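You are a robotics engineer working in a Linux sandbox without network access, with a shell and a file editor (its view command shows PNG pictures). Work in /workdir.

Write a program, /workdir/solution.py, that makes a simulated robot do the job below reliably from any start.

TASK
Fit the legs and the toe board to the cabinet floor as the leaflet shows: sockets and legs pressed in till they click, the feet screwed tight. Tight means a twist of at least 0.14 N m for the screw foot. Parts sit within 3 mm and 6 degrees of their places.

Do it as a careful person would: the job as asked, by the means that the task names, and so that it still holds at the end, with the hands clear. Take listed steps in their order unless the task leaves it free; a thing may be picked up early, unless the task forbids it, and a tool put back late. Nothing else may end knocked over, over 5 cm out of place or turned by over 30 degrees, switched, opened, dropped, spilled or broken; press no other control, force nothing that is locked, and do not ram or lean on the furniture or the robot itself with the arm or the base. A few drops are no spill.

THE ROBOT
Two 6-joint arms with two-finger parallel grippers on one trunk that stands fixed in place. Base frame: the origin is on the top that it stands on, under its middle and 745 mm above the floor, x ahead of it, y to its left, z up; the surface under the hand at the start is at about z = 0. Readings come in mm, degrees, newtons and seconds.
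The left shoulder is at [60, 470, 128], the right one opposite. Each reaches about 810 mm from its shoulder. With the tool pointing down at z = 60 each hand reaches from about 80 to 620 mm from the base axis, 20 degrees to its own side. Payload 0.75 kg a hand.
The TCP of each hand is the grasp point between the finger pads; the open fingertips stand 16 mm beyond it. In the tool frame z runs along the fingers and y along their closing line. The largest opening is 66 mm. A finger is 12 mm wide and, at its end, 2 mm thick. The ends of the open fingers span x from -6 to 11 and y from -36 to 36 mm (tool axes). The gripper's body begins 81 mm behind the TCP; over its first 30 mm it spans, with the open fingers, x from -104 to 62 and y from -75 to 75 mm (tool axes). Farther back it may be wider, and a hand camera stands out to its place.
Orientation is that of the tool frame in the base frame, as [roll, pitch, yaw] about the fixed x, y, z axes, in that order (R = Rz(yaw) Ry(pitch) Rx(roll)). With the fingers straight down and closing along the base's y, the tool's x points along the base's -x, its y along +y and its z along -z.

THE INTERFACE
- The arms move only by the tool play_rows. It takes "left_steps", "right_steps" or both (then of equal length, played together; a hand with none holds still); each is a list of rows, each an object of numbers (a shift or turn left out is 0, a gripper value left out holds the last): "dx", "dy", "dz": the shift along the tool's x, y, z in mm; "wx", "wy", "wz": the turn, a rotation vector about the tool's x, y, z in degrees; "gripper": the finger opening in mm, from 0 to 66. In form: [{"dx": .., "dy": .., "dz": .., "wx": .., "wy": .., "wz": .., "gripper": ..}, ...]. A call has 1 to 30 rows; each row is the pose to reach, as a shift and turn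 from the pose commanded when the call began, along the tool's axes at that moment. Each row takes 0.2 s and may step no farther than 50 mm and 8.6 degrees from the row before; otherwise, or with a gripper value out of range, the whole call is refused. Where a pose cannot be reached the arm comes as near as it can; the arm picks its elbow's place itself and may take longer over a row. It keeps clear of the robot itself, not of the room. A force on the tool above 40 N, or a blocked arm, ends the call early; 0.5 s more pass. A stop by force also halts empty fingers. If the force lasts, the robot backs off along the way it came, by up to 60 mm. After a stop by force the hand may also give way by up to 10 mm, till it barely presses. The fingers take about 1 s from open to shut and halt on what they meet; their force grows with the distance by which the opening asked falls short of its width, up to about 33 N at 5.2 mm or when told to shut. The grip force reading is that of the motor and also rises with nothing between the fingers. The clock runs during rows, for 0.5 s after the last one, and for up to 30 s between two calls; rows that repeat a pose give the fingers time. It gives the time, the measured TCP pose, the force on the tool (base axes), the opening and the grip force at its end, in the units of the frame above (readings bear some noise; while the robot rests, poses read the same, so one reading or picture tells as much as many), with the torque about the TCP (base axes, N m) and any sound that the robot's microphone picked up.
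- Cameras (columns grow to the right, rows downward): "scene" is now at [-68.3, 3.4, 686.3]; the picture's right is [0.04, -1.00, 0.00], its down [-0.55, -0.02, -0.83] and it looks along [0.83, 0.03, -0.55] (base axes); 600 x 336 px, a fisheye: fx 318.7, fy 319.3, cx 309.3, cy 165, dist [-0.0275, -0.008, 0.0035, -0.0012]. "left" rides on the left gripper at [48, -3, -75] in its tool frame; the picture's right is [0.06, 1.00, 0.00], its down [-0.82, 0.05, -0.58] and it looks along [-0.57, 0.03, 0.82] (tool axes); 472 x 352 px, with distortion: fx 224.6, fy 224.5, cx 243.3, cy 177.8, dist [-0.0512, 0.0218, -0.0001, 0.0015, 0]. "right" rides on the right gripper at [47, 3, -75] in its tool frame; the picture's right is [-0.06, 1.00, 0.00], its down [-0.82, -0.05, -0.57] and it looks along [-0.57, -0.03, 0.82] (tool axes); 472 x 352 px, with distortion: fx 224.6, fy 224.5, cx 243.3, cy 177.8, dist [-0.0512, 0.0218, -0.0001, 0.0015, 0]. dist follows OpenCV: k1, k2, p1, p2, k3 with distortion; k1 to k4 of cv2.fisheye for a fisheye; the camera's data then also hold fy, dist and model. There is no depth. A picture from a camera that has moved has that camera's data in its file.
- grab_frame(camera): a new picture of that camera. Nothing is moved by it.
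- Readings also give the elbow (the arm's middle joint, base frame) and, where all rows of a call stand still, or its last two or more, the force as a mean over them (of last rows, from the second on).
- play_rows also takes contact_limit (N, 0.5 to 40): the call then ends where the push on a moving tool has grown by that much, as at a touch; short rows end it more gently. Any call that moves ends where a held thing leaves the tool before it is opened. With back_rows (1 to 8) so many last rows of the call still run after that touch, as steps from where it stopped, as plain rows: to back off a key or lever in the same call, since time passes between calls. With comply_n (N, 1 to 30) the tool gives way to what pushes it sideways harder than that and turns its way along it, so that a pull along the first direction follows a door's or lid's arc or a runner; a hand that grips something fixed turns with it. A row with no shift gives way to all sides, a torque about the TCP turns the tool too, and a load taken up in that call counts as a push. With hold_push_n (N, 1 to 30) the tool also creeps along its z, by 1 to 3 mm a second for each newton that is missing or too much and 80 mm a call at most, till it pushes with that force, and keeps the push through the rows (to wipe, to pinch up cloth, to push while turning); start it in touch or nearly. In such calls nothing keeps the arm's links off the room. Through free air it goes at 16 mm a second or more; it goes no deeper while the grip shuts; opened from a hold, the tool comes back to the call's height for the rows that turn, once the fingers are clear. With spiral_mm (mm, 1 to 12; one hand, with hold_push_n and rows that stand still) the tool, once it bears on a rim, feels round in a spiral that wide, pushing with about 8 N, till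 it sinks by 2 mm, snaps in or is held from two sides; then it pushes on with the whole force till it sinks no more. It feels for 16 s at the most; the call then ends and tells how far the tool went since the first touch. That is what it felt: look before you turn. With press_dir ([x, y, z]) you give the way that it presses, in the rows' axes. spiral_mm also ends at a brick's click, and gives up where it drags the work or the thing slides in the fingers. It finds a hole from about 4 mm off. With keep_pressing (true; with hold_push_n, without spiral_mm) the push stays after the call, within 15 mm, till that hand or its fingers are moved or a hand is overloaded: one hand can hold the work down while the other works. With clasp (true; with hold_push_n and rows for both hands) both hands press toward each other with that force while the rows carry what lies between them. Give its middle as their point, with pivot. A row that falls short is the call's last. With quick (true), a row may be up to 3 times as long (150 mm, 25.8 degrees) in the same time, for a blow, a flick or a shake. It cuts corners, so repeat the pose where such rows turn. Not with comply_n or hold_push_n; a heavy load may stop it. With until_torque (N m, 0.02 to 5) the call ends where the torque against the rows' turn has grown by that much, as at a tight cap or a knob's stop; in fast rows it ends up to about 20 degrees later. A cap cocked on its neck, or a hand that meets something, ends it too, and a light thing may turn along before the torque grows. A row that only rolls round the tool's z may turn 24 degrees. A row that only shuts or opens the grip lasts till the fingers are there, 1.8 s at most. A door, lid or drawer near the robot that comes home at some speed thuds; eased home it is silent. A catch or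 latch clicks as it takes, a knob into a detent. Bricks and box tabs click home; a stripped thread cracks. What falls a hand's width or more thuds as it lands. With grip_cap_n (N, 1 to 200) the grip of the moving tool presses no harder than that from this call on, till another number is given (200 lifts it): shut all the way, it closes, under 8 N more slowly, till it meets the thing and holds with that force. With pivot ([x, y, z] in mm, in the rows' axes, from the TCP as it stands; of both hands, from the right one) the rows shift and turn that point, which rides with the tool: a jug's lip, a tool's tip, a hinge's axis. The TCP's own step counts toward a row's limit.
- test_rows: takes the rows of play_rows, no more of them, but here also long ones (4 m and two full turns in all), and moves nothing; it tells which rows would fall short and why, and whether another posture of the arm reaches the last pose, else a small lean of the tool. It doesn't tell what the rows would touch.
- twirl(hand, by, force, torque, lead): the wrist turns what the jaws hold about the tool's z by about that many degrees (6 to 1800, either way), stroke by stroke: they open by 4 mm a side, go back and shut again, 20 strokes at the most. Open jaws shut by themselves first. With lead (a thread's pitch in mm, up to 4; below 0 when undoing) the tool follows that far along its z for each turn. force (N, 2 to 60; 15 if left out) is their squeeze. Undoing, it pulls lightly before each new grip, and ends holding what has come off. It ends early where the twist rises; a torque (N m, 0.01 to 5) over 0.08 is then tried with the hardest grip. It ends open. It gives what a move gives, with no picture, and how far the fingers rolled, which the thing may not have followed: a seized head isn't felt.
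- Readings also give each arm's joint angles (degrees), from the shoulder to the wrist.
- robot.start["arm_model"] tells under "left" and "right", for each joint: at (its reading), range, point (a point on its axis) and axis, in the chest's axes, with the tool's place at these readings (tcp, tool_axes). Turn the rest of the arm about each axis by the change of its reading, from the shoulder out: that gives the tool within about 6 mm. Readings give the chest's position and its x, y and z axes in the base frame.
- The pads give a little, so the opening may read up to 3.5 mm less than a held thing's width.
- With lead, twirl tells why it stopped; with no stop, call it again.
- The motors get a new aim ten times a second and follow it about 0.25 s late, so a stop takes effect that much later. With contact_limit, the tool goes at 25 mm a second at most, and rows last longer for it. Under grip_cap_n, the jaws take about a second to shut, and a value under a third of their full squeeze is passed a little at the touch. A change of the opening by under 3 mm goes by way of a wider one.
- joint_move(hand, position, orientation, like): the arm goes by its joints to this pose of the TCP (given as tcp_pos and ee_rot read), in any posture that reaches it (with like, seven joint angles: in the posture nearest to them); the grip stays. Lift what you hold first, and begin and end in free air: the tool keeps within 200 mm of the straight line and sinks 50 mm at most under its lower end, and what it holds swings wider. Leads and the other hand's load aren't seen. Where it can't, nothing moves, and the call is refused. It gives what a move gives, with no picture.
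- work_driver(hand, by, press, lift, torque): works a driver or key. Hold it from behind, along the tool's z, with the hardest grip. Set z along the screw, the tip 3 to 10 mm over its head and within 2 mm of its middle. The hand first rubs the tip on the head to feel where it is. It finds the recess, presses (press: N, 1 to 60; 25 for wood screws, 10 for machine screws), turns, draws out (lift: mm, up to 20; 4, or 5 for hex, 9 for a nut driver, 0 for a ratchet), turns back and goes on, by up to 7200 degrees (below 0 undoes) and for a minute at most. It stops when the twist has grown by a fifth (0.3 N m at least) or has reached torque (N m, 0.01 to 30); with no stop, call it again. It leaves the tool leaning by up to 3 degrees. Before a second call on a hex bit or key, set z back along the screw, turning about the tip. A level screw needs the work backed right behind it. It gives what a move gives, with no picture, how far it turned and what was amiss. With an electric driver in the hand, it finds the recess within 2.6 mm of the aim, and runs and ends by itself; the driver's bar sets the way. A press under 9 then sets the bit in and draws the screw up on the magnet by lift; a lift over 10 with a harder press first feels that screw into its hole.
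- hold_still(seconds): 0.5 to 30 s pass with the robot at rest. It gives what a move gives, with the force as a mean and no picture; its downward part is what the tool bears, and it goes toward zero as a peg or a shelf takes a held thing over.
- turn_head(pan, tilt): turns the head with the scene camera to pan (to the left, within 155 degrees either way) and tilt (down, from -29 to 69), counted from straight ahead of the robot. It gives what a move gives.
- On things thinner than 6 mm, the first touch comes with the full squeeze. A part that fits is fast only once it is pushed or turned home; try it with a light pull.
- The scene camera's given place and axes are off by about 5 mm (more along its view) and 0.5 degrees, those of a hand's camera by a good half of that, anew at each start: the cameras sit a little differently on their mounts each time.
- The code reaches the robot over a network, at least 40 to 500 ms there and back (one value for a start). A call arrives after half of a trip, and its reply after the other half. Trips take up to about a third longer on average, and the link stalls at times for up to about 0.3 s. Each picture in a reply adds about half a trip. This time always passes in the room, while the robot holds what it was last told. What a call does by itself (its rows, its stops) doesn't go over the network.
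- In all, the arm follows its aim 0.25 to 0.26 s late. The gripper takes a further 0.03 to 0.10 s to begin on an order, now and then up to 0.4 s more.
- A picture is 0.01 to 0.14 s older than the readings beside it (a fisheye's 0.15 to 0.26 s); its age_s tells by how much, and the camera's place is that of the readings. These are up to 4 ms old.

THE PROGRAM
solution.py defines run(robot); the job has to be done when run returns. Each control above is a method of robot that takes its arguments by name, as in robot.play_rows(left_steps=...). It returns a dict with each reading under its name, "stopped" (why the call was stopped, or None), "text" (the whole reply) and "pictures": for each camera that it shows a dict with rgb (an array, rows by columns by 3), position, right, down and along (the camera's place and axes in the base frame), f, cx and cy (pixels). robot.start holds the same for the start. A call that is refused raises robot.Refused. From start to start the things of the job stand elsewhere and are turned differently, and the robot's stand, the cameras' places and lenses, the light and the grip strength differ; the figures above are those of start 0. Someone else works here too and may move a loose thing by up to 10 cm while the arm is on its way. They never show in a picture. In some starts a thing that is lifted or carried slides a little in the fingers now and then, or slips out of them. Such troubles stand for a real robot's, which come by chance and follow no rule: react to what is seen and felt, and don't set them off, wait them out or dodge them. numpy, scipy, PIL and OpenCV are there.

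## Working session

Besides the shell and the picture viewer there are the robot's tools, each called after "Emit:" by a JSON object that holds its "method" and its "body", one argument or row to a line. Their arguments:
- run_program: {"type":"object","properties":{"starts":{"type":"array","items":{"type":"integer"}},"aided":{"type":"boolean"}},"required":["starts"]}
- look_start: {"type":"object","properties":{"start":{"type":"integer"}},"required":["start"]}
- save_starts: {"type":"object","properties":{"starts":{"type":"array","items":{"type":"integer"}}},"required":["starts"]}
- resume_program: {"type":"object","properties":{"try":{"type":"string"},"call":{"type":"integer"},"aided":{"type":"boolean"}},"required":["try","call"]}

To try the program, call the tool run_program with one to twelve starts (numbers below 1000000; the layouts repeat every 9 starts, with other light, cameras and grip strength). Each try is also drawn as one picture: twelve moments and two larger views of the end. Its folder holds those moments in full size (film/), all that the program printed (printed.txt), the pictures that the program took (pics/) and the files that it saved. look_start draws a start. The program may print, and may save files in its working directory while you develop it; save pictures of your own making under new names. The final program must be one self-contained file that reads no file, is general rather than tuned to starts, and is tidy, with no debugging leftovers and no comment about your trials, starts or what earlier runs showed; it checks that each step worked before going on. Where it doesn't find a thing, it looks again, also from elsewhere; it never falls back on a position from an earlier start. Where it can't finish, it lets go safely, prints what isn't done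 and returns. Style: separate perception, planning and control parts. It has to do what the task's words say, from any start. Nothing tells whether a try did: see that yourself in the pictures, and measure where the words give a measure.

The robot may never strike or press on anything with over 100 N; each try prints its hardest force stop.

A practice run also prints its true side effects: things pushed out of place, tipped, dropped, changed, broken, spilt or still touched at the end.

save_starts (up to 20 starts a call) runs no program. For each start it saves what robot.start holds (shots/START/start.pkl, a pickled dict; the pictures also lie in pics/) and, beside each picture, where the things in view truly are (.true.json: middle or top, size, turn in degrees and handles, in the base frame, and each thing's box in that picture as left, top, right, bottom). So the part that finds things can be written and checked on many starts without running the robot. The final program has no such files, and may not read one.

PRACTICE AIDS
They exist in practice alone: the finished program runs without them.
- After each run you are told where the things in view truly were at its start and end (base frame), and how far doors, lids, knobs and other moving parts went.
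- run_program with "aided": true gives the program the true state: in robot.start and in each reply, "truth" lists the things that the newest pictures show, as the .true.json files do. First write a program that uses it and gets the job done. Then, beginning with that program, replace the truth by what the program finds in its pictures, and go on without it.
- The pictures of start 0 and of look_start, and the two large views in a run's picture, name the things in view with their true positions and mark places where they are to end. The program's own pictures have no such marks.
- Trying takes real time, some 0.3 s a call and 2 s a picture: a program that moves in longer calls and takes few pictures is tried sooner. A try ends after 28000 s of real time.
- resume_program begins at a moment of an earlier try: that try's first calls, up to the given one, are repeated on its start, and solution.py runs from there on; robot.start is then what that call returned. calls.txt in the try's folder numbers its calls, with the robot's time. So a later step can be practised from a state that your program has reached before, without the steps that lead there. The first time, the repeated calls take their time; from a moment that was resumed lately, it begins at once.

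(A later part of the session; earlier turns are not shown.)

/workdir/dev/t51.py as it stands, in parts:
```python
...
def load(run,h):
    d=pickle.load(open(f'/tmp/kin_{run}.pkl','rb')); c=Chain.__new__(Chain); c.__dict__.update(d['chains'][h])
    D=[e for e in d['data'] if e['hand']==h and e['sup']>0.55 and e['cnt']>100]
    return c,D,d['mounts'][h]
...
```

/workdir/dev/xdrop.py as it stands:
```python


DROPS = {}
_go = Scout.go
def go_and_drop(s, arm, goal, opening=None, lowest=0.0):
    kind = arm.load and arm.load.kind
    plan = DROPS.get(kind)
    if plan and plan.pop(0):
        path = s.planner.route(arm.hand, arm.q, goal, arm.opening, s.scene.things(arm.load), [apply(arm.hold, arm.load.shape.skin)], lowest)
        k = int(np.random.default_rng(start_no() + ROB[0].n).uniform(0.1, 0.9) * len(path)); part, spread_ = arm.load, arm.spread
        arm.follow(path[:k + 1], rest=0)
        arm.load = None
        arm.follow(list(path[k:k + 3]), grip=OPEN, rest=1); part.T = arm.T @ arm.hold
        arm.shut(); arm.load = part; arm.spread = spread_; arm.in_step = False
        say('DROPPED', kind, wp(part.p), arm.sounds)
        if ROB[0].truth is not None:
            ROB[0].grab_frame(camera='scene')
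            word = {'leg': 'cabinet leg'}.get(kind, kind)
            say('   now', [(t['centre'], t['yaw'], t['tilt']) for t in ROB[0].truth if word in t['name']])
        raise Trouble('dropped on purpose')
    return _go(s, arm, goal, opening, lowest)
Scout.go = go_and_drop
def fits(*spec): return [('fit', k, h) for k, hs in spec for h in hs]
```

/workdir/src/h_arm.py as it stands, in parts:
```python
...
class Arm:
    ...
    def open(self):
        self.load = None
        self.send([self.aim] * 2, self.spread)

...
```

```bash
cd /workdir; grep -l "pop" runs/*/trace.txt runs/*/printed.txt runs/*/calls.txt 2>/dev/null | tr '\n' ' '; echo; grep -n -i -A14 "pop" dev/xdrop.py dev/x14.py | head -60; python3 - <<'EOF'
import pickle, numpy as np
log=pickle.load(open('runs/021_start731/log.pkl','rb'))
for n,name,k,r in log:
    if name!='state' and 569<=n<=587:
        print(n,name,len(k.get('left_steps',[])),r['time_s'],r['left_tcp_pos'],r['left_ee_rot'],'F',r['left_wrist_force'],'M',r['left_moment'],r['left_grip_width'],r['left_gripper_force'],r.get('heard'))
        if r.get('heard'): print(r['text'][:600])
EOF
```

```text
runs/017_start287/trace.txt runs/017_start302/trace.txt runs/017_start368/trace.txt runs/018_start477/trace.txt runs/018_start487/trace.txt runs/018_start497/trace.txt runs/019_start533/trace.txt runs/019_start543/trace.txt runs/020_start728/trace.txt runs/021_start731/trace.txt runs/021_start731/printed.txt runs/021_start735/printed.txt runs/021_start744/printed.txt 
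dev/xdrop.py:8:    if plan and plan.pop(0):
dev/xdrop.py-9-        path = s.planner.route(arm.hand, arm.q, goal, arm.opening, s.scene.things(arm.load), [apply(arm.hold, arm.load.shape.skin)], lowest)
dev/xdrop.py-10-        k = int(np.random.default_rng(start_no() + ROB[0].n).uniform(0.1, 0.9) * len(path)); part, spread_ = arm.load, arm.spread
dev/xdrop.py-11-        arm.follow(path[:k + 1], rest=0)
dev/xdrop.py-12-        arm.load = None
dev/xdrop.py-13-        arm.follow(list(path[k:k + 3]), grip=OPEN, rest=1); part.T = arm.T @ arm.hold
dev/xdrop.py-14-        arm.shut(); arm.load = part; arm.spread = spread_; arm.in_step = False
dev/xdrop.py-15-        say('DROPPED', kind, wp(part.p), arm.sounds)
dev/xdrop.py-16-        if ROB[0].truth is not None:
dev/xdrop.py-17-            ROB[0].grab_frame(camera='scene')
dev/xdrop.py-18-            word = {'leg': 'cabinet leg'}.get(kind, kind)
dev/xdrop.py-19-            say('   now', [(t['centre'], t['yaw'], t['tilt']) for t in ROB[0].truth if word in t['name']])
dev/xdrop.py-20-        raise Trouble('dropped on purpose')
dev/xdrop.py-21-    return _go(s, arm, goal, opening, lowest)
dev/xdrop.py-22-Scout.go = go_and_drop
--
dev/x14.py:6:    def pop(s, i):
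dev/x14.py-7-        part = [a.load for a in s.job.worker.arms.values() if a.load][0]
dev/x14.py-8-        if s.job.troubled: return False
dev/x14.py-9-        if id(part) in s.job.planner.first and id(part) not in s.done:
dev/x14.py-10-            hit = s.rng.random() < 0.7
dev/x14.py-11-            if hit: s.done.add(id(part))
dev/x14.py-12-            return hit
dev/x14.py-13-        return s.rng.random() < 0.03
dev/x14.py-14-_next = Planner.next_move
dev/x14.py-15-def next_fallen(s, kind, seat):
dev/x14.py-16-    fallen = [p for p in s.scene.free() if p.kind == kind and id(p) not in s.first and not getattr(p, 'hopeless', 0)]
dev/x14.py-17-    move = s.first_move(fallen, seat) if fallen else None
dev/x14.py-18-    if fallen and not move:
dev/x14.py-19-        say('HOPELESS', [pd(p) + f' z{p.T[2, 2]:.2f}' for p in fallen])
dev/x14.py-20-        for p in fallen: p.hopeless = 1
--
dev/x14.py:30:def pop_test(job, hole):
dev/x14.py-31-    w = job.worker
dev/x14.py-32-    for k in ('socket', 'leg'): job.attempt(job.fit, k, hole)
dev/x14.py-33-    job.attempt(job.tighten, 'foot', hole)
dev/x14.py-34-    part = job.scene.fitted['foot', hole]
dev/x14.py-35-    hand, tilt, start, end = job.planner.strokes(part, part.T)
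dev/x14.py-36-    arm = w.use(hand); centre = apply(part.T, HANDLING['foot'].pinch * UP); az = (start + end) / 2
dev/x14.py-37-    G = leaning(centre, az, tilt)
dev/x14.py-38-    w.go(arm, shifted(G, 35 * UP), 60); w.spot(arm, part, spread(1, (1, 1, 0))); centre = apply(part.T, HANDLING['foot'].pinch * UP); G = leaning(centre, az, tilt)
dev/x14.py-39-    arm.glide(G, 6); arm.settle(G, 1.3, 1.8); arm.shut(); arm.sounds = []; G = arm.T
dev/x14.py-40-    for f in (10, 16, 22, 25, 29, 33, 38, 44):
dev/x14.py-41-        force_at(arm, G, -f * (rot_z(az) @ AHEAD) - 20 * UP); probe(arm, f'side {f}')
dev/x14.py:42:        if arm.heard('pop'): break
dev/x14.py:43:    arm.relax(); force_at(arm, G, (0, 0, 0)); arm.open(); arm.glide(shifted(G, 35 * UP)); probe(arm, 'after pop')
dev/x14.py-44-    leg, seat = job.scene.fitted['leg', hole], job.scene.seat('leg', hole)
dev/x14.py-45-    move = job.planner.nudge(leg, seat); arm = w.take_hold(move); G = arm.T; probe(arm, 'leg gripped')
dev/x14.py-46-    w.press(arm, G); probe(arm, 'pressed'); arm.relax()
dev/x14.py-47-    for h in (10, 35):
dev/x14.py-48-        if arm.heard('snap'): break
dev/x14.py-49-        arm.glide(shifted(G, h * UP), 4, rest=2); arm.settle(shifted(G, h * UP), 1.0, 2.0); probe(arm, f'lift {h}')
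dev/x14.py-50-        w.lower(arm, G); w.press(arm, G); probe(arm, 'pressed'); arm.relax()
dev/x14.py-51-    arm.open(); arm.glide(shifted(G, 35 * UP)); probe(arm, 'end')
dev/x14.py-52-def main(robot):
dev/x14.py-53-    global ATTEMPTS
dev/x14.py-54-    job = new_job(robot); robot.spy = 0
dev/x14.py-55-    n = start_no() // 9 - 69
dev/x14.py-56-    robot.limit = 1150; ATTEMPTS = 9
dev/x14.py:57:    kind = ('leg', 'clip', 'leg', 'clip', 'foot', 'leg', 'clip', 'socket', 'foot', 'leg', 'clip', 'pop')[n % 12]
569 play_rows 2 1167.4 [605.5, 179.3, 125.2] [-175.3, 42.5, 102.2] F [8.4, -3.6, 0.2] M [0.17, 0.1, -0.15] 63.6 0.1 None
570 play_rows 11 1170.2 [603.1, 179.5, 119.5] [-176.1, 40.7, 152.6] F [11.9, -5.2, -1.4] M [0.05, 0.16, -0.02] 63.6 0.0 None
571 play_rows 2 1171.6 [603.1, 179.7, 119.7] [-175.9, 40.8, 152.8] F [11.2, -4.5, -0.1] M [0.0, 0.12, -0.05] 45.6 25.4 None
572 play_rows 17 1175.6 [605.0, 178.9, 124.1] [-174.9, 42.5, 102.8] F [-12.1, 3.6, 2.5] M [-0.07, -0.12, 0.2] 45.4 25.8 None
573 play_rows 4 1177.0 [604.9, 179.2, 124.2] [-175.0, 42.3, 102.6] F [-12.6, 3.0, 0.1] M [-0.23, -0.23, 0.15] 45.6 25.6 None
574 play_rows 2 1178.1 [604.6, 178.6, 125.8] [-174.8, 42.7, 102.7] F [-0.8, 0.6, -0.8] M [0.1, -0.04, 0.04] 64.4 0.0 None
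575 play_rows 12 1181.2 [604.2, 181.5, 118.2] [-176.7, 40.5, 162.9] F [-8.7, 5.1, -0.3] M [-0.18, -0.13, -0.03] 64.4 0.1 None
576 play_rows 2 1182.6 [604.2, 181.2, 118.2] [-176.6, 40.5, 163.1] F [-4.0, 2.6, 0.9] M [0.11, 0.12, -0.03] 45.2 25.3 None
577 play_rows 4 1184.0 [603.8, 181.5, 116.6] [-176.2, 40.4, 163.3] F [2.5, -1.4, 23.6] M [-0.1, -0.34, -0.03] 45.2 25.5 None
578 play_rows 19 1188.4 [604.2, 180.1, 120.4] [-175.1, 42.1, 102.5] F [-10.7, 2.8, 19.2] M [0.14, -0.16, 0.18] 45.2 25.5 pop
time_s: 1188.4
left_tcp_pos: [604.2, 180.1, 120.4]
left_ee_rot: [-175.1, 42.1, 102.5]
left_wrist_force: [-10.7, 2.8, 19.2]
left_mean force: [-10.83, 2.39, 19.56]
left_moment: [0.14, -0.16, 0.18]
left_grip_width: 45.2
left_gripper_force: 25.5
left_joint angles: [16.4, 45.4, 0.0, 50.0, 41.2, 71.6, -72.0]
left_elbow: [305.0, 398.1, 296.0]
right_tcp_pos: [381.8, -564.2, 249.8]
right_ee_rot: [-176.3, 12.7, 169.8]
right_wrist_force: [-0.1, 0.6, 0.5]
right_mean force: [0.15, 0.13, 0.19]
right_moment: [-0.01, -0.03, 0.0]
right_grip_width: 63.8
right_gripper_force: 0.0
right_joint angles: [-14.7, -13.0
579 play_rows 4 1189.8 [604.7, 180.2, 120.8] [-174.9, 42.2, 102.6] F [8.7, -2.2, 0.6] M [0.02, 0.16, -0.11] 45.2 25.7 None
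580 play_rows 2 1191.0 [604.6, 180.0, 119.5] [-175.1, 42.2, 102.4] F [14.9, -4.4, -0.1] M [-0.01, 0.17, -0.15] 64.0 0.0 None
581 play_rows 12 1194.0 [604.4, 180.9, 119.0] [-176.6, 40.6, 163.0] F [-5.9, 3.8, -0.1] M [-0.18, -0.11, -0.01] 64.0 0.1 None
582 play_rows 2 1195.3 [605.0, 180.7, 119.8] [-176.4, 40.6, 163.1] F [-2.4, 0.8, 0.9] M [0.16, 0.12, 0.0] 45.0 25.8 None
583 play_rows 4 1196.7 [604.5, 180.7, 118.3] [-176.6, 40.7, 162.8] F [6.1, -2.8, 25.4] M [-0.08, -0.21, 0.0] 45.0 25.4 None
584 play_rows 19 1201.1 [604.1, 179.4, 122.1] [-174.9, 42.3, 102.9] F [-12.5, 3.5, 19.9] M [0.0, -0.19, 0.18] 44.8 24.8 None
585 play_rows 4 1202.5 [604.8, 179.4, 122.6] [-174.9, 42.5, 102.8] F [13.4, -4.2, 2.0] M [0.13, 0.22, -0.1] 44.8 25.4 None
586 play_rows 2 1203.9 [605.0, 179.3, 122.9] [-175.0, 42.5, 102.8] F [0.2, -0.2, -0.7] M [-0.04, -0.11, 0.04] 63.8 0.0 None
587 play_rows 12 1206.8 [603.6, 181.3, 118.3] [-176.5, 40.3, 162.9] F [-10.1, 5.4, -0.9] M [-0.17, -0.17, -0.07] 63.8 0.0 None
```

```bash
cd /workdir; for r in 017_start287 017_start302 017_start368 018_start477 018_start487 018_start497 019_start533 019_start543 020_start728; do echo "== $r"; grep -m1 -B3 "pop" runs/$r/trace.txt | cut -c1-230; done; grep -h "stroke>" runs/021_start*/trace.txt | grep "push 22" | awk '{print}' | sed 's/.*stroke> //' | sort | uniq | awk '{print $1,$2,$3,$4,$5}' | sort | uniq -c | sort -rn | head -20
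```

```text
== 017_start287
 353   628   stroke> [54. 79. -1. 80.] push 4.0 twist 0.33 miss [ 1.6  0.4 -1.1] []
 354   630    settle> [ 0.3 -0.7 -0.9]
 356   633    bear> 22.0 miss [ 0.6 -0.3 -1.1] z 0.0 F [11.5  7.3 27.7] w 45.0 []
 360   638   stroke> [54. 59. -1. 60.] push 22.0 twist 0.30 miss [ 1.  -0.2 -0.2] ['pop']leg -65 foot-leg -18 leg-soc -172 clip nan foot [604.0, -35.0, 102.0]
== 017_start302
 471   920  screw foot [605.4 174.8 113.2] lean [0.2 0.1]
 473   925   look> l [-0.3 -1.3  0.2  0.1 -0.3  0.1] sup 0.78/471 foot [605.5 174.7 113.4] lean [0.2 0. ] 0.81/99 est-true [0.5 0.7 0. ] true [605.0, 174.0, 111.0] y50.0 t0
 476   933    settle> [0.4 0.7 0. ]
 480   943   stroke> [ 42.  37. -98. 135.] push 4.0 twist 0.21 miss [ 5.4 -2.7  5.7] ['pop']
== 017_start368
 173   343  put_in [475. -35. 113.] tilt 48 daz -30
 175   349   look> l [ 0.1 -0.1  0.2 -0.   0.1 -0. ] sup 0.58/277 foot [474.7 -37.4 146.7] lean [-1.   1.4] 0.63/86 est-true [ 0.8 -1.4  0.3] true [474.0, -36.0, 144.0] y0.0 t1 | leg [475.5 -35.1  33.7] lean [-0.4  0.2] 0.07/52 es
 180   357   settle> [0.4 1.2 2. ]
 181   359   bear> 2 miss [ 2.8  0.4 12.1] z 127.1 F [-5.7  5.7  9.9] w 42.0 ['pop']
== 018_start477
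 180   395 side ('side', (0, -1), 20) 10 pad [474.3 -35.6 111.9] F [ 6.   9.8 17. ] M [ 0.16 -0.06  0.08] [] [('leg', [474.0, -36.0, 68.0], -73.0, 1), ('foo', [474.0, -36.0, 102.0], -103.0, 1), ('soc', [475.0, -35.0, 38.0], -10.0,
 182   398 side ('side', (0, -1), 20) 13 pad [474.1 -35.9 111.8] F [ 3.9  8.2 18.6] M [ 0.33 -0.08  0.06] [] [('leg', [474.0, -36.0, 68.0], -73.0, 1), ('foo', [474.0, -36.0, 102.0], -103.0, 1), ('soc', [474.0, -35.0, 38.0], -10.0,
 184   400 side ('side', (0, -1), 20) 16 pad [473.7 -36.6 111.8] F [ 8.2 13.1 19.9] M [0.24 0.29 0.04] [] [('leg', [474.0, -36.0, 68.0], -73.0, 1), ('foo', [474.0, -37.0, 102.0], -103.0, 1), ('soc', [474.0, -36.0, 38.0], -10.0, 1)
 186   403 side ('side', (0, -1), 20) 20 pad [473.  -38.4 110.6] F [ 1.7  6.9 18.3] M [ 0.51 -0.21  0.03] ['pop'] [('leg', [474.0, -37.0, 68.0], -74.0, 2), ('foo', [473.0, -39.0, 101.0], -104.0, 2), ('soc', [474.0, -36.0, 38.0], -
== 018_start487
 214   428 side ('side', (-1, 0), 20) 13 pad [473.7 176.3 111.2] F [ 5.7 -0.2  7.8] M [ 0.   -0.48 -0.07] [] [('leg', [473.0, 175.0, 68.0], 175.0, 1), ('foo', [473.0, 175.0, 102.0], 139.0, 1), ('soc', [474.0, 175.0, 38.0], -124.0,
 216   430 side ('side', (-1, 0), 20) 16 pad [472.9 176.8 111.6] F [7.2 0.8 6.6] M [ 0.07 -0.55 -0.06] [] [('leg', [473.0, 175.0, 69.0], 175.0, 2), ('foo', [472.0, 176.0, 102.0], 140.0, 2), ('soc', [474.0, 175.0, 38.0], -124.0, 2)
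 218   433 side ('side', (-1, 0), 20) 20 pad [472.5 177.4 111.4] F [ 8.   0.4 10.3] M [ 0.2  -0.64 -0.05] [] [('leg', [473.0, 176.0, 69.0], 175.0, 2), ('foo', [472.0, 176.0, 103.0], 140.0, 2), ('soc', [474.0, 175.0, 38.0], -124.0,
 220   435 side ('side', (-1, 0), 20) 24 pad [469.6 178.3 111.2] F [10.9 -1.8 14.2] M [ 0.22 -0.58 -0.03] ['pop'] [('leg', [471.0, 176.0, 69.0], 176.0, 5), ('foo', [469.0, 177.0, 102.0], 141.0, 5), ('soc', [474.0, 175.0, 38.0], -1
== 018_start497
 182   369 side ('side', (-1, 0), 20) 13 pad [473.8 -37.4 112.1] F [ 4.1 -0.4 16. ] M [ 0.39 -0.49 -0.02] [] [('leg', [474.0, -36.0, 68.0], -68.0, 1), ('foo', [474.0, -36.0, 102.0], -111.0, 0), ('soc', [474.0, -36.0, 37.0], -14.0,
 184   371 side ('side', (-1, 0), 20) 16 pad [473.4 -37.3 112.1] F [ 9.9  2.6 18.4] M [ 0.2  -0.17  0.03] [] [('leg', [474.0, -36.0, 68.0], -68.0, 1), ('foo', [474.0, -36.0, 102.0], -111.0, 1), ('soc', [474.0, -36.0, 37.0], -15.0,
 186   373 side ('side', (-1, 0), 20) 20 pad [473.3 -37.5 112.1] F [ 9.3  3.  17.6] M [ 0.27 -0.54 -0.06] [] [('leg', [474.0, -36.0, 68.0], -68.0, 1), ('foo', [474.0, -36.0, 102.0], -111.0, 1), ('soc', [474.0, -36.0, 38.0], -14.0,
 188   375 side ('side', (-1, 0), 20) 24 pad [472.1 -37.8 111.7] F [ 7.4  0.9 19.1] M [ 0.24 -0.66  0.02] ['pop'] [('leg', [473.0, -36.0, 68.0], -68.0, 1), ('foo', [472.0, -37.0, 101.0], -111.0, 1), ('soc', [474.0, -36.0, 37.0], -
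== 019_start533
 245   435 side 16 20 [-0.8 -0.6  0. ] pad [604.  -35.2 112.5] F [ 6.   4.2 17.6] M [ 0.42 -0.36  0.06] [] [('leg', [605.0, -35.0, 68.0], -176.0, 1), ('soc', [605.0, -34.0, 37.0], -66.0, 1), ('foo', [604.0, -35.0, 102.0], -120.0, 
 247   436 side 19 20 [-0.8 -0.6  0. ] pad [603.7 -35.5 112.8] F [ 6.5  6.4 19.4] M [ 0.23 -0.23 -0.05] [] [('leg', [605.0, -35.0, 68.0], -176.0, 1), ('soc', [605.0, -35.0, 38.0], -66.0, 1), ('foo', [604.0, -35.0, 102.0], -120.0, 
 249   438 side 22 20 [-0.8 -0.6  0. ] pad [603.6 -35.7 112.8] F [ 6.4  4.6 20.4] M [ 0.18 -0.22 -0.01] [] [('leg', [604.0, -35.0, 68.0], -176.0, 1), ('soc', [605.0, -35.0, 38.0], -66.0, 1), ('foo', [604.0, -35.0, 102.0], -120.0, 
 251   440 side 25 20 [-0.8 -0.6  0. ] pad [603.  -36.1 111.9] F [ 4.6  2.2 20.7] M [ 0.46 -0.35 -0.02] ['pop'] [('leg', [604.0, -35.0, 68.0], -176.0, 1), ('soc', [605.0, -35.0, 37.0], -66.0, 0), ('foo', [604.0, -36.0, 101.0], -11
== 019_start543
 197   394 side 10 20 [-0.9  0.5  0. ] pad [604.4 175.9 110.1] F [ 4.4 -2.7 18.2] M [-0.23 -0.49  0.02] [] [('leg', [604.0, 176.0, 68.0], -48.0, 1), ('foo', [604.0, 176.0, 102.0], -88.0, 1), ('soc', [604.0, 175.0, 37.0], -6.0, 0),
 199   396 side 13 20 [-0.9  0.5  0. ] pad [604.3 176.  110.2] F [12.9 -7.1 19.3] M [ 0.   -0.15  0.01] [] [('leg', [604.0, 176.0, 68.0], -48.0, 1), ('foo', [604.0, 176.0, 102.0], -88.0, 1), ('soc', [604.0, 176.0, 37.0], -6.0, 1),
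 201   398 side 16 20 [-0.9  0.5  0. ] pad [604.1 176.1 110.2] F [13.  -5.7 19.5] M [-0.23 -0.15  0.01] [] [('leg', [604.0, 176.0, 68.0], -48.0, 1), ('foo', [604.0, 176.0, 102.0], -88.0, 1), ('soc', [604.0, 176.0, 38.0], -6.0, 1),
 203   400 side 19 20 [-0.9  0.5  0. ] pad [603.  176.7 109.6] F [ 6.1 -3.5 20.3] M [-0.22 -0.46  0.01] ['pop'] [('leg', [603.0, 176.0, 68.0], -48.0, 1), ('foo', [603.0, 177.0, 101.0], -88.0, 1), ('soc', [604.0, 176.0, 37.0], -6.0
== 020_start728
 167   368 settle> [ 0.9 -0.3 -0.9]
 170   371 side 10 pad [473.8 -36.4 111.2] F [ 4.8  4.2 17.7] [] [('leg', [474.0, -36.0, 68.0], -60.0, 1), ('soc', [474.0, -36.0, 37.0], -51.0, 1), ('foo', [474.0, -36.0, 102.0], -130.0, 1)]
 172   373 side 16 pad [473.5 -36.6 111.1] F [11.3 11.1 20. ] [] [('leg', [474.0, -36.0, 68.0], -61.0, 1), ('soc', [474.0, -36.0, 38.0], -52.0, 1), ('foo', [474.0, -37.0, 102.0], -130.0, 1)]
 174   374 side 22 pad [472.3 -38.1 110.8] F [ 8.2  9.1 20.2] ['pop'] [('leg', [473.0, -37.0, 68.0], -61.0, 2), ('soc', [474.0, -36.0, 38.0], -52.0, 1), ('foo', [473.0, -38.0, 101.0], -130.0, 2)]
     15 [54. 69. 9. 60.] push
     15 [ 42. 41. -19. 60.]
     14 [ 42. -23. -83. 60.]
     12 [ 42. 42. -18. 60.]
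     12 [ 0. -140. -200. 60.]
      9 [54. 68. 8. 60.] push
      9 [ 48. -29. -89. 60.]
      8 [ 42. -28. -88. 60.]
      6 [ 42. 47. -13. 60.]
      6 [ 0. -137. -197. 60.]
      6 [ 0. -135. -195. 60.]
      4 [54. 64. 9. 55.] push
      4 [48. 69. 14. 55.] push
      3 [54. 64. 4. 60.] push
      3 [48. 69. 9. 60.] push
      3 [ 48. -28. -88. 60.]
      3 [ 48. -27. -87. 60.]
      3 [ 48. -23. -83. 60.]
      3 [ 42. 40. -20. 60.]
      3 [ 42. -30. -90. 60.]
```

```bash
cd /workdir; for r in runs/018_* runs/019_*; do echo "== $r $(grep -c 'stroke>' $r/trace.txt)"; grep -E " (side|pull|twist|press|push|lift|up) " $r/trace.txt | grep -v "stroke>" | awk '{print $3,$4,$5,$6,$7,$8,$9, ($0 ~ /pop/ ? "POP":"")}' | cut -c1-60 | awk 'NR==1||/POP/&&!p{print; if(/POP/)p=1} {l=$0} END{print "  last", l}'; done 2>&1 | head -90; ls dev | tr '\n' ' '
```

```text
== runs/018_start405 0
side ('side', (-1, 0), 4) 4 pad 
  last pull 16 pad [476.9 -32.7 87.1] F 
== runs/018_start415 0
side ('side', (0, -1), 4) 4 pad 
  last twist 32 -0.25 pad [473. 173.8 71.4] 
== runs/018_start425 0
pull 3 pad [473.9 -35.8 77.8] F 
  last side ('side', (0, -1), 20) 24 pad 
== runs/018_start435 0
twist 2 0.10 pad [474.8 175.5 78.1] 
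  last side ('side', (-1, 0), 20) 24 pad 
== runs/018_start441 0
side ('side', (0, -1), 4) 4 pad 
  last side ('side', (-1, 0), 20) 24 pad 
== runs/018_start451 0
side ('side', (0, -1), 20) 4 pad 
  last pull 16 pad [475.3 173.8 84.2] F 
== runs/018_start461 11
side ('side', (-1, 0), 4) 4 pad 
  last pull 16 pad [477.2 -32.7 117.2] F 
== runs/018_start471 7
side ('side', (0, -1), 4) 4 pad 
  last twist 32 0.38 pad [473.9 175.2 112. 
== runs/018_start477 11
pull 3 pad [474.6 -35.4 112.2] F 
side ('side', (0, -1), 20) 20 pad POP
  last lift 16 pad [474.4 -35.5 120.2] F 
== runs/018_start487 7
twist 2 0.17 pad [475.2 175.7 112.2] 
side ('side', (-1, 0), 20) 24 pad POP
  last lift 16 pad [476.4 174.6 129.6] F 
== runs/018_start497 11
side ('side', (0, -1), 4) 4 pad 
side ('side', (-1, 0), 20) 24 pad POP
  last lift 16 pad [474.8 -34.9 120.8] F 
== runs/018_start507 7
side ('side', (0, -1), 20) 4 pad 
  last pull 16 pad [475.6 173.4 115.8] F 
== runs/019_start513 21
side 7 20 [-0.6 0.8 0. ] 
  last side 38 20 [-0.6 0.8 0. ] 
== runs/019_start523 13
side 7 20 [0.5 0.9 0. ] 
  last side 38 20 [0.5 0.9 0. ] 
== runs/019_start533 23
side 7 20 [-0.8 -0.6 0. ] 
side 25 20 [-0.8 -0.6 0. ] POP
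  last lift 80 pad [605. -34.3 192.1] F 
== runs/019_start543 12
side 7 20 [-0.9 0.5 0. ] 
side 19 20 [-0.9 0.5 0. ] POP
  last lift 80 pad [604.4 175.5 189.2] F 
== runs/019_start553 12
side 7 20 [-0.7 0.7 0. ] 
  last side 38 20 [-0.7 0.7 0. ] 
== runs/019_start563 5
side 7 20 [-0.6 0.8 0. ] 
  last side 38 20 [-0.6 0.8 0. ] 
== runs/019_start573 21
side 7 4 [-0.8 -0.6 0. ] 
  last side 38 4 [-0.8 -0.6 0. ] 
== runs/019_start583 12
side 7 4 [-0.9 0.5 0. ] 
  last side 38 4 [-0.9 0.5 0. ] 
== runs/019_start593 21
side 7 4 [-0.6 0.8 0. ] 
  last side 38 4 [-0.6 0.8 0. ] 
== runs/019_start594 13
side 7 4 [0.5 0.9 0. ] 
  last side 38 4 [0.5 0.9 0. ] 
== runs/019_start604 11
side 7 4 [-0.7 -0.7 0. ] 
  last side 38 4 [-0.7 -0.7 0. ] 
== runs/019_start614 5
side 7 4 [-0.8 -0.6 0. ] 
  last side 38 4 [-0.8 -0.6 0. ] 
P.json ba.py base.py cam.py e1.py e2.py ed.py err.pkl fing.py harness.py kin.py lib.py mock.py model.py mont.py plot.py replay.py t1.py t10.py t11.py t12.py t13.py t14.py t15.py t16.py t2.py t20.py t21.py t22.py t23.py t24.py t25.py t3.py t30.py t31.py t32.py t33.py t34.py t35.py t36.py t37.py t38.py t4.py t40.py t41.py t42.py t43.py t44.py t45.py t46.py t47.py t48.py t49.py t5.py t50.py t51.py t52.py t53.py t54.py t55.py t56.py t57.py t58.py t59.py t6.py t60.py t61.py t62.py t63.py t64.py t7.py t70.py t8.py t9.py trace.py v1.py v2.py v3.py views.pkl views2.pkl x1.py x10.py x11.py x12.py x13.py x14.py x2.py x3.py x4.py x5.py x6.py x7.py x8.py x9.py xdrop.py xlib.py xw.py 
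```

```bash
cd /workdir; cat src/f_kin.py; cat dev/lib.py | head -40
```

```text
# ======================================================================================
# Planning: an arm's kinematics, as read and as the hand camera shows them to be
# ======================================================================================

JOINTS = [0, 1, 3, 4, 5, 6]
LEVER = np.array([1, 1, 1, 200, 200, 200.0])  # weighs turns against shifts


def dot(a, b):
    return (a * b).sum(-1)


def mix(a, b, angle):
    return a * np.cos(angle)[..., None] + b * np.sin(angle)[..., None]


class Chain:
    """Waist, shoulder, elbow and a ball wrist. Joint angles and poses may come in arrays.

    errors holds the joints' offsets, a twist of the tool and a twist of the shoulder; cov is their covariance.
    """

    FIRST_DOUBT = np.r_[np.radians([1.5, 0.7, 0.7, 3.5, 3.5, 3.5]), spread(3.5, 1.0), spread(8, 0.6)]
    DRIFT = np.r_[np.zeros(6), spread(0.2, 0.12), spread(0.5, 0.0)]

    def __init__(self, start, hand):
        model = start["arm_model"][hand]
        shoulder, elbow, wrist = np.array(model["point"])[[1, 3, 5]]
        self.shoulder = shoulder + start["chest position"]
        self.upper, self.fore, self.reach = np.linalg.norm([elbow - shoulder, wrist - elbow, model["tcp"] - wrist], axis=1)
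        self.bend = math.radians(model["at"][3]) - math.acos(unit(elbow - shoulder) @ unit(wrist - elbow))
        self.errors, self.cov = np.zeros(18), np.diag(self.FIRST_DOUBT ** 2)

    def links(self, q):
        """The tool's pose as the robot reads it, and each joint's point and axis."""
        waist, lift, fold, twist, pitch, roll = np.moveaxis(q, -1, 0)
        out, side = mix(AHEAD, LEFT, -waist), mix(LEFT, AHEAD, waist)
        fore, under = mix(UP, out, lift + fold), mix(out, -UP, lift + fold)
        elbow = self.shoulder + self.upper * mix(UP, out, lift + self.bend)
        wrist = elbow + self.fore * fore
        hinge = mix(side, under, twist)
        z = mix(fore, mix(under, -side, twist), pitch)
        y = mix(hinge, np.cross(hinge, z), roll)
        T = np.zeros(z.shape[:-1] + (4, 4))
        T[..., :3, :], T[..., 3, 3] = np.stack([np.cross(y, z), y, z, wrist + self.reach * z], -1), 1
        points = np.broadcast_arrays(self.shoulder, self.shoulder, elbow, wrist, wrist, wrist)
        return T, np.stack(points, -2), np.stack(np.broadcast_arrays(-UP, side, side, -fore, hinge, -z), -2)

    def jacobian(self, q):
        T, points, axes = self.links(q)
        return T, np.vstack([np.cross(axes, T[:3, 3] - points).T, axes.T])

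    def ends(self):
        base = nudged(pose(self.shoulder), self.errors[12:]) @ pose(-self.shoulder)
        return base, nudged(np.eye(4), self.errors[6:12])

    def tool(self, q):
        """Where the tool truly is at the joint readings q."""
        base, tip = self.ends()
        return base @ self.links(q + self.errors[:6])[0] @ tip

    def solve(self, T):
        """The joint readings, elbow up, at which the tool truly is at T; NaN where it is out of reach."""
        base, tip = self.ends()
        T = inverse(base) @ T @ inverse(tip)
        y, z = T[..., :3, 1], T[..., :3, 2]
        wrist = T[..., :3, 3] - self.reach * z - self.shoulder
        span, waist = np.linalg.norm(wrist, axis=-1), -np.arctan2(wrist[..., 1], wrist[..., 0])
        with np.errstate(invalid="ignore"):
            fold = self.bend + np.arccos((span ** 2 - self.upper ** 2 - self.fore ** 2) / (2 * self.upper * self.fore))
            rise = np.arccos((span ** 2 + self.upper ** 2 - self.fore ** 2) / (2 * self.upper * span))
        lift = np.arccos(wrist[..., 2] / span) - rise - self.bend
        out, side = mix(AHEAD, LEFT, -waist), mix(LEFT, AHEAD, waist)
        fore, under = mix(UP, out, lift + fold), mix(out, -UP, lift + fold)
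        twist, pitch = np.arctan2(-dot(z, side), dot(z, under)), np.arccos(np.clip(dot(z, fore), -1, 1))
        hinge = mix(side, under, twist)
        roll = np.arctan2(dot(y, np.cross(hinge, z)), dot(y, hinge))
        return np.stack([waist, lift, fold, twist, pitch, roll], -1) - self.errors[:6]

    def skeleton(self, q):
        """True places of the shoulder, the upper arm's knee, the elbow and the wrist."""
        q = q + self.errors[:6]
        points = self.links(q)[1][..., :4, :].copy()
        points[..., 1, :] += self.upper * math.cos(self.bend) * mix(UP, mix(AHEAD, LEFT, -q[..., 0]), q[..., 1])
        return apply(self.ends()[0], points)

    def slopes(self, q):
        T, J = self.jacobian(q + self.errors[:6])
        base = np.eye(6)
        base[:3, 3:] = np.cross(np.eye(3), T[:3, 3] - self.shoulder).T
        return np.hstack([J, np.kron(np.eye(2), T[:3, :3]), base])

    def tool_cov(self, q):
        H = self.slopes(q)
        return H @ self.cov @ H.T

    def drift(self, distance):
        self.cov += np.diag(self.DRIFT ** 2) * np.clip(distance / 150, 0.1, 1.0)

    def learn(self, q, T, cov):
        """Takes in a fitted tool pose with its covariance; the fit began from tool(q) and tool_cov(q)."""
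        before = self.tool_cov(q)
        gain = self.cov @ self.slopes(q).T @ np.linalg.inv(before)
        for _ in range(3):
            self.errors += gain @ gap(T, self.tool(q))
        self.cov -= gain @ (before - cov) @ gain.T

    def weight_torques(self, q):
        """About what gravity asks of each joint, in N m."""
        T, points, axes = self.links(q)
        elbow, wrist = points[2], points[4]
        middles = np.array([(self.shoulder + elbow) / 2, (2 * elbow + wrist) / 3, (elbow + 5 * wrist) / 6, T[:3, 3] - 115 * T[:3, 2]])
        masses = np.array([0.58, 0.36, 0.29, 0.65]) * (np.array([2, 3, 4, 6]) > np.arange(6)[:, None])
        arms = (masses[..., None] * (middles - points[:, None])).sum(1)
        return dot(np.cross(arms, -9.81e-3 * UP), axes)


import sys,pickle,time,glob
sys.path.insert(0,'/workdir/dev')
for f in sorted(glob.glob('/workdir/src/*.py'))+['/workdir/dev/harness.py','/workdir/dev/xw.py']:
    exec(compile(open(f).read(),f,'exec'))
from mont import mont
def toolT(r,h): return pose(r[h+'_tcp_pos'],Rotation.from_euler('xyz',r[h+'_ee_rot'],degrees=True).as_matrix())
```

```bash
cd /workdir; for r in 019_start583 019_start543 019_start573 019_start533 019_start553; do echo "== $r"; grep -E " side " runs/$r/trace.txt | sed 's/\[-*0\.[0-9] *-*0\.[0-9] *0\. \]//' | cut -c12-250 | sed "s/, (/(/g; s/\.0//g"; done; grep -n -A12 "def force_at" dev/x13.py
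```

```text
== 019_start583
side 7 4  pad [604.1 175.2 111.3] F [ 3.2 -2.5  1.8] M [-0.19 -0.39 -09] [] [('foo', [604, 176, 102], -89, 0)('soc', [604, 175, 38], 27, 0)('leg', [604, 176, 68], -24, 0)('pan', [520, 70, 21], 90, 0)
side 10 4  pad [604.1 175.3 111.3] F [ 6.5 -2.6  4.7] M [-01 -03 -02] [] [('foo', [604, 176, 102], -89, 0)('soc', [604, 176, 38], 27, 0)('leg', [604, 176, 68], -24, 0)('pan', [520, 70, 21], 90, 0
side 13 4  pad [604.  175.7 111.3] F [10.4 -6.2  4.6] M [-04 -0.19 -02] [] [('foo', [604, 176, 102], -89, 0)('soc', [604, 176, 38], 27, 0)('leg', [604, 176, 68], -24, 0)('pan', [519, 70, 21], 90, 0
side 16 4  pad [603.7 175.7 111.3] F [ 7.1 -3.4  3.9] M [-0.37 -0.36 -01] [] [('foo', [604, 176, 102], -89, 1)('soc', [604, 176, 38], 27, 0)('leg', [604, 176, 68], -24, 1)('pan', [519, 70, 21], 90, 0
side 19 4  pad [602.8 175.9 111.4] F [ 6.6 -2.1  3.7] M [-0.36 -0.38 -07] [] [('foo', [603, 176, 102], -88, 1)('soc', [604, 176, 38], 27, 1)('leg', [604, 176, 68], -24, 1)('pan', [519, 70, 21], 90, 0
side 22 4  pad [602.7 176.2 111.6] F [ 9.6 -5.3  5.6] M [-07 -0.29 -05] [] [('foo', [603, 177, 102], -88, 1)('soc', [604, 176, 38], 27, 1)('leg', [604, 176, 68], -24, 1)('pan', [519, 70, 21], 90, 0
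side 25 4  pad [601.8 176.7 111.6] F [ 6.9 -3.7  4.9] M [-0.2  -0.49 -05] [] [('foo', [602, 177, 102], -88, 2)('soc', [604, 176, 38], 27, 2)('leg', [603, 176, 69], -24, 2)('pan', [519, 70, 21], 90, 0
side 29 4  pad [601.5 176.9 111.6] F [13.9 -7.7  8.6] M [-05 -01 -03] [] [('foo', [602, 177, 102], -88, 2)('soc', [604, 176, 38], 27, 2)('leg', [603, 177, 69], -24, 2)('pan', [519, 70, 21], 90, 0
side 33 4  pad [600.9 177.5 112.1] F [11.9 -5.2  9.3] M [-04 -05  01] [] [('foo', [601, 178, 103], -88, 3)('soc', [604, 176, 38], 27, 3)('leg', [602, 177, 69], -23, 3)('pan', [519, 71, 21], 90, 0
side 38 4  pad [599.9 177.8 112.2] F [12.9 -6.8 10.6] M [-0.13 -02  0.  ] [] [('foo', [600, 178, 103], -88, 3)('soc', [603, 176, 39], 28, 3)('leg', [602, 177, 69], -23, 3)('pan', [519, 71, 21], 90, 0
== 019_start543
side 7 20  pad [604.7 175.7 110.2] F [ 8.4 -4.9 17.2] M [-0.16 -0.16  01] [] [('leg', [604, 176, 68], -48, 0)('foo', [604, 176, 102], -88, 0)('soc', [604, 175, 37], -6, 0)('pan', [520, 70, 21], 90, 0
side 10 20  pad [604.4 175.9 110.1] F [ 4.4 -2.7 18.2] M [-0.23 -0.49  02] [] [('leg', [604, 176, 68], -48, 1)('foo', [604, 176, 102], -88, 1)('soc', [604, 175, 37], -6, 0)('pan', [520, 70, 21], 90, 
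side 13 20  pad [604.3 176.  110.2] F [12.9 -7.1 19.3] M [ 0.   -0.15  01] [] [('leg', [604, 176, 68], -48, 1)('foo', [604, 176, 102], -88, 1)('soc', [604, 176, 37], -6, 1)('pan', [519, 70, 21], 90, 
side 16 20  pad [604.1 176.1 110.2] F [13.  -5.7 19.5] M [-0.23 -0.15  01] [] [('leg', [604, 176, 68], -48, 1)('foo', [604, 176, 102], -88, 1)('soc', [604, 176, 38], -6, 1)('pan', [519, 70, 21], 90, 
side 19 20  pad [603.  176.7 109.6] F [ 6.1 -3.5 20.3] M [-0.22 -0.46  01] ['pop'] [('leg', [603, 176, 68], -48, 1)('foo', [603, 177, 101], -88, 1)('soc', [604, 176, 37], -6, 0)('pan', [519, 70, 21], 9
== 019_start573
side 7 4  pad [605.2 -35.1 110.9] F [2.  0.9 1.9] M [ 0.4  -0.29  0.  ] [] [('soc', [605, -35, 38], -28, 0)('foo', [605, -35, 102], -130, 0)('leg', [605, -35, 68], -36, 0)('pan', [520, 70, 21], 90, 0)]
side 10 4  pad [604.8 -35.2 110.9] F [2.9 2.3 2.3] M [ 0.27 -0.48  05] [] [('soc', [605, -35, 38], -28, 0)('foo', [605, -36, 102], -130, 0)('leg', [605, -35, 68], -36, 0)('pan', [520, 70, 21], 90, 0)
side 13 4  pad [604.7 -35.7 110.9] F [14.5 12.1  4.9] M [-01  05 -05] [] [('soc', [605, -35, 38], -28, 0)('foo', [604, -36, 102], -130, 0)('leg', [605, -36, 68], -36, 0)('pan', [520, 70, 21], 90,
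side 16 4  pad [604.1 -36.  111. ] F [4.7 5.2 2. ] M [ 0.32 -0.49 -01] [] [('soc', [604, -36, 38], -28, 1)('foo', [604, -36, 102], -130, 1)('leg', [604, -36, 68], -36, 1)('pan', [520, 70, 21], 90, 0)
side 19 4  pad [604.1 -36.1 111. ] F [11.1  8.5  4.7] M [ 03 -0.16 -02] [] [('soc', [604, -36, 38], -28, 1)('foo', [604, -36, 102], -130, 1)('leg', [604, -36, 68], -36, 1)('pan', [520, 70, 21], 90,
side 22 4  pad [603.7 -36.3 111. ] F [10.4  8.7  5.1] M [ 0.31 -0.26  01] [] [('soc', [604, -36, 38], -28, 1)('foo', [604, -37, 102], -130, 1)('leg', [604, -36, 68], -36, 1)('pan', [520, 70, 21], 90,
side 25 4  pad [603.6 -36.4 111.1] F [11.1  9.6  7.3] M [ 0.14 -0.1  -01] [] [('soc', [604, -36, 38], -28, 1)('foo', [604, -37, 102], -130, 1)('leg', [604, -36, 68], -36, 1)('pan', [520, 70, 21], 90,
side 29 4  pad [603.  -37.  111.1] F [14.8 12.7  7.6] M [ 0.   -06  01] [] [('soc', [604, -36, 38], -28, 2)('foo', [603, -37, 102], -130, 2)('leg', [604, -37, 69], -36, 2)('pan', [520, 70, 21], 90,
side 33 4  pad [602.5 -37.3 111.1] F [9.2 7.3 5.5] M [ 0.49 -0.38  01] [] [('soc', [604, -36, 38], -28, 2)('foo', [603, -38, 102], -130, 2)('leg', [603, -37, 69], -36, 2)('pan', [520, 70, 21], 90, 0)
side 38 4  pad [601.7 -37.9 111.2] F [11.6  9.5  8.5] M [ 0.17 -0.2   03] [] [('soc', [604, -36, 38], -28, 2)('foo', [602, -38, 103], -130, 2)('leg', [603, -37, 69], -36, 3)('pan', [520, 70, 21], 90,
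== 019_start533
side 7 20  pad [604.6 -34.5 112.6] F [ 8.5  7.5 18.5] M [ 0.18 -0.28  03] [] [('leg', [605, -34, 68], -176, 0)('soc', [605, -34, 37], -66, 0)('foo', [605, -34, 102], -120, 0)('pan', [520, 71, 21], 90
side 10 20  pad [604.5 -35.  112.5] F [ 6.   5.2 18.8] M [ 0.28 -0.24 -04] [] [('leg', [605, -35, 68], -176, 0)('soc', [605, -34, 37], -66, 0)('foo', [605, -35, 102], -120, 0)('pan', [520, 71, 21], 90.
side 13 20  pad [604.4 -35.  112.5] F [10.7  9.  20.5] M [ 06 -01 -08] [] [('leg', [605, -35, 68], -176, 0)('soc', [605, -34, 37], -66, 0)('foo', [605, -35, 102], -120, 0)('pan', [520, 71, 21], 90.
side 16 20  pad [604.  -35.2 112.5] F [ 6.   4.2 17.6] M [ 0.42 -0.36  06] [] [('leg', [605, -35, 68], -176, 1)('soc', [605, -34, 37], -66, 1)('foo', [604, -35, 102], -120, 1)('pan', [520, 71, 21], 90.
side 19 20  pad [603.7 -35.5 112.8] F [ 6.5  6.4 19.4] M [ 0.23 -0.23 -05] [] [('leg', [605, -35, 68], -176, 1)('soc', [605, -35, 38], -66, 1)('foo', [604, -35, 102], -120, 1)('pan', [520, 71, 21], 90.
side 22 20  pad [603.6 -35.7 112.8] F [ 6.4  4.6 20.4] M [ 0.18 -0.22 -01] [] [('leg', [604, -35, 68], -176, 1)('soc', [605, -35, 38], -66, 1)('foo', [604, -35, 102], -120, 1)('pan', [520, 71, 21], 90.
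side 25 20  pad [603.  -36.1 111.9] F [ 4.6  2.2 20.7] M [ 0.46 -0.35 -02] ['pop'] [('leg', [604, -35, 68], -176, 1)('soc', [605, -35, 37], -66, 0)('foo', [604, -36, 101], -119, 1)('pan', [520, 70, 21]
== 019_start553
side 7 20  pad [474.3 -35.1 111.7] F [ 0.6 -2.3 15.8] M [ 0.17 -0.48 -04] [] [('foo', [474, -35, 102], -106, 0)('leg', [474, -35, 68], -71, 0)('soc', [474, -35, 37], -23, 0)('pan', [520, 70, 21], 90,
side 10 20  pad [474.2 -35.1 111.7] F [ 5.5  1.9 16.5] M [-0.31 -0.25 -0.1 ] [] [('foo', [474, -35, 102], -106, 0)('leg', [474, -35, 68], -71, 0)('soc', [474, -35, 37], -23, 0)('pan', [520, 70, 21], 90
side 13 20  pad [474.  -35.1 111.8] F [ 3.4 -2.3 17.4] M [-03 -0.13 -04] [] [('foo', [474, -35, 102], -106, 0)('leg', [474, -35, 68], -71, 0)('soc', [474, -35, 37], -23, 0)('pan', [520, 70, 21], 90
side 16 20  pad [473.9 -35.3 111.8] F [ 0.6 -4.3 13.9] M [-03 -0.66 -09] [] [('foo', [474, -35, 102], -106, 0)('leg', [474, -35, 68], -71, 0)('soc', [474, -35, 37], -22, 0)('pan', [520, 70, 21], 90
side 19 20  pad [473.9 -35.2 111.9] F [ 2.7 -5.5 15.7] M [ 0.13 -0.41  02] [] [('foo', [474, -35, 102], -106, 0)('leg', [474, -35, 68], -71, 0)('soc', [474, -35, 37], -22, 0)('pan', [520, 70, 21], 90
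side 22 20  pad [473.9 -35.1 111.9] F [ 7.3 -0.7 17.8] M [-0.38 -0.2  -09] [] [('foo', [474, -35, 102], -106, 0)('leg', [474, -35, 68], -71, 0)('soc', [474, -35, 37], -22, 0)('pan', [519, 70, 21], 90
side 25 20  pad [473.9 -35.1 111.9] F [ 7.9 -1.7 19. ] M [-0.42 -0.2  -07] [] [('foo', [474, -35, 102], -106, 0)('leg', [474, -35, 68], -71, 0)('soc', [474, -35, 37], -22, 0)('pan', [519, 70, 21], 90
side 29 20  pad [473.6 -35.  111.9] F [ 6.6 -4.6 15.6] M [-0.15 -0.71 -05] [] [('foo', [474, -35, 102], -106, 0)('leg', [474, -35, 68], -71, 0)('soc', [474, -35, 37], -22, 0)('pan', [519, 70, 21], 90
side 33 20  pad [473.6 -34.7 111.9] F [10.1 -2.5 18.4] M [-0.54 -0.18 -06] [] [('foo', [474, -35, 102], -106, 0)('leg', [474, -35, 68], -70, 0)('soc', [474, -35, 37], -22, 0)('pan', [519, 70, 21], 90
side 38 20  pad [473.4 -34.5 111.8] F [10.1 -6.4 15.8] M [-0.22 -0.63 -0.12] [] [('foo', [473, -35, 102], -106, 0)('leg', [474, -35, 68], -70, 0)('soc', [474, -35, 38], -22, 0)('pan', [519, 70, 21], 90
7:def force_at(arm, G, force):
8-    q = arm.postures([G])[0]
9-    arm.ease_to(q - arm.SAG * arm.chain.weight_torques(q) + arm.yielding(q, np.array(force, float)), 4)
10-_sweep = Worker.sweep
11-def sweep(s, arm, centre, tilt, start, end, sink=0.0, force=None):
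12-    _sweep(s, arm, centre, tilt, start, end, sink, force)
13-    if force is not None: probe(arm, f'swept {-force[2]:.0f} {np.degrees(end - start):.0f}')
14-Worker.sweep = sweep
15-def main(robot):
16-    job = new_job(robot); robot.spy = 0; robot.limit = 640
17-    n = start_no() // 9 - 57; w = job.worker
18-    job.attempt(job.prepare)
19-    hole = (3, 2, 3, 2, 1, 3)[n % 6]
```

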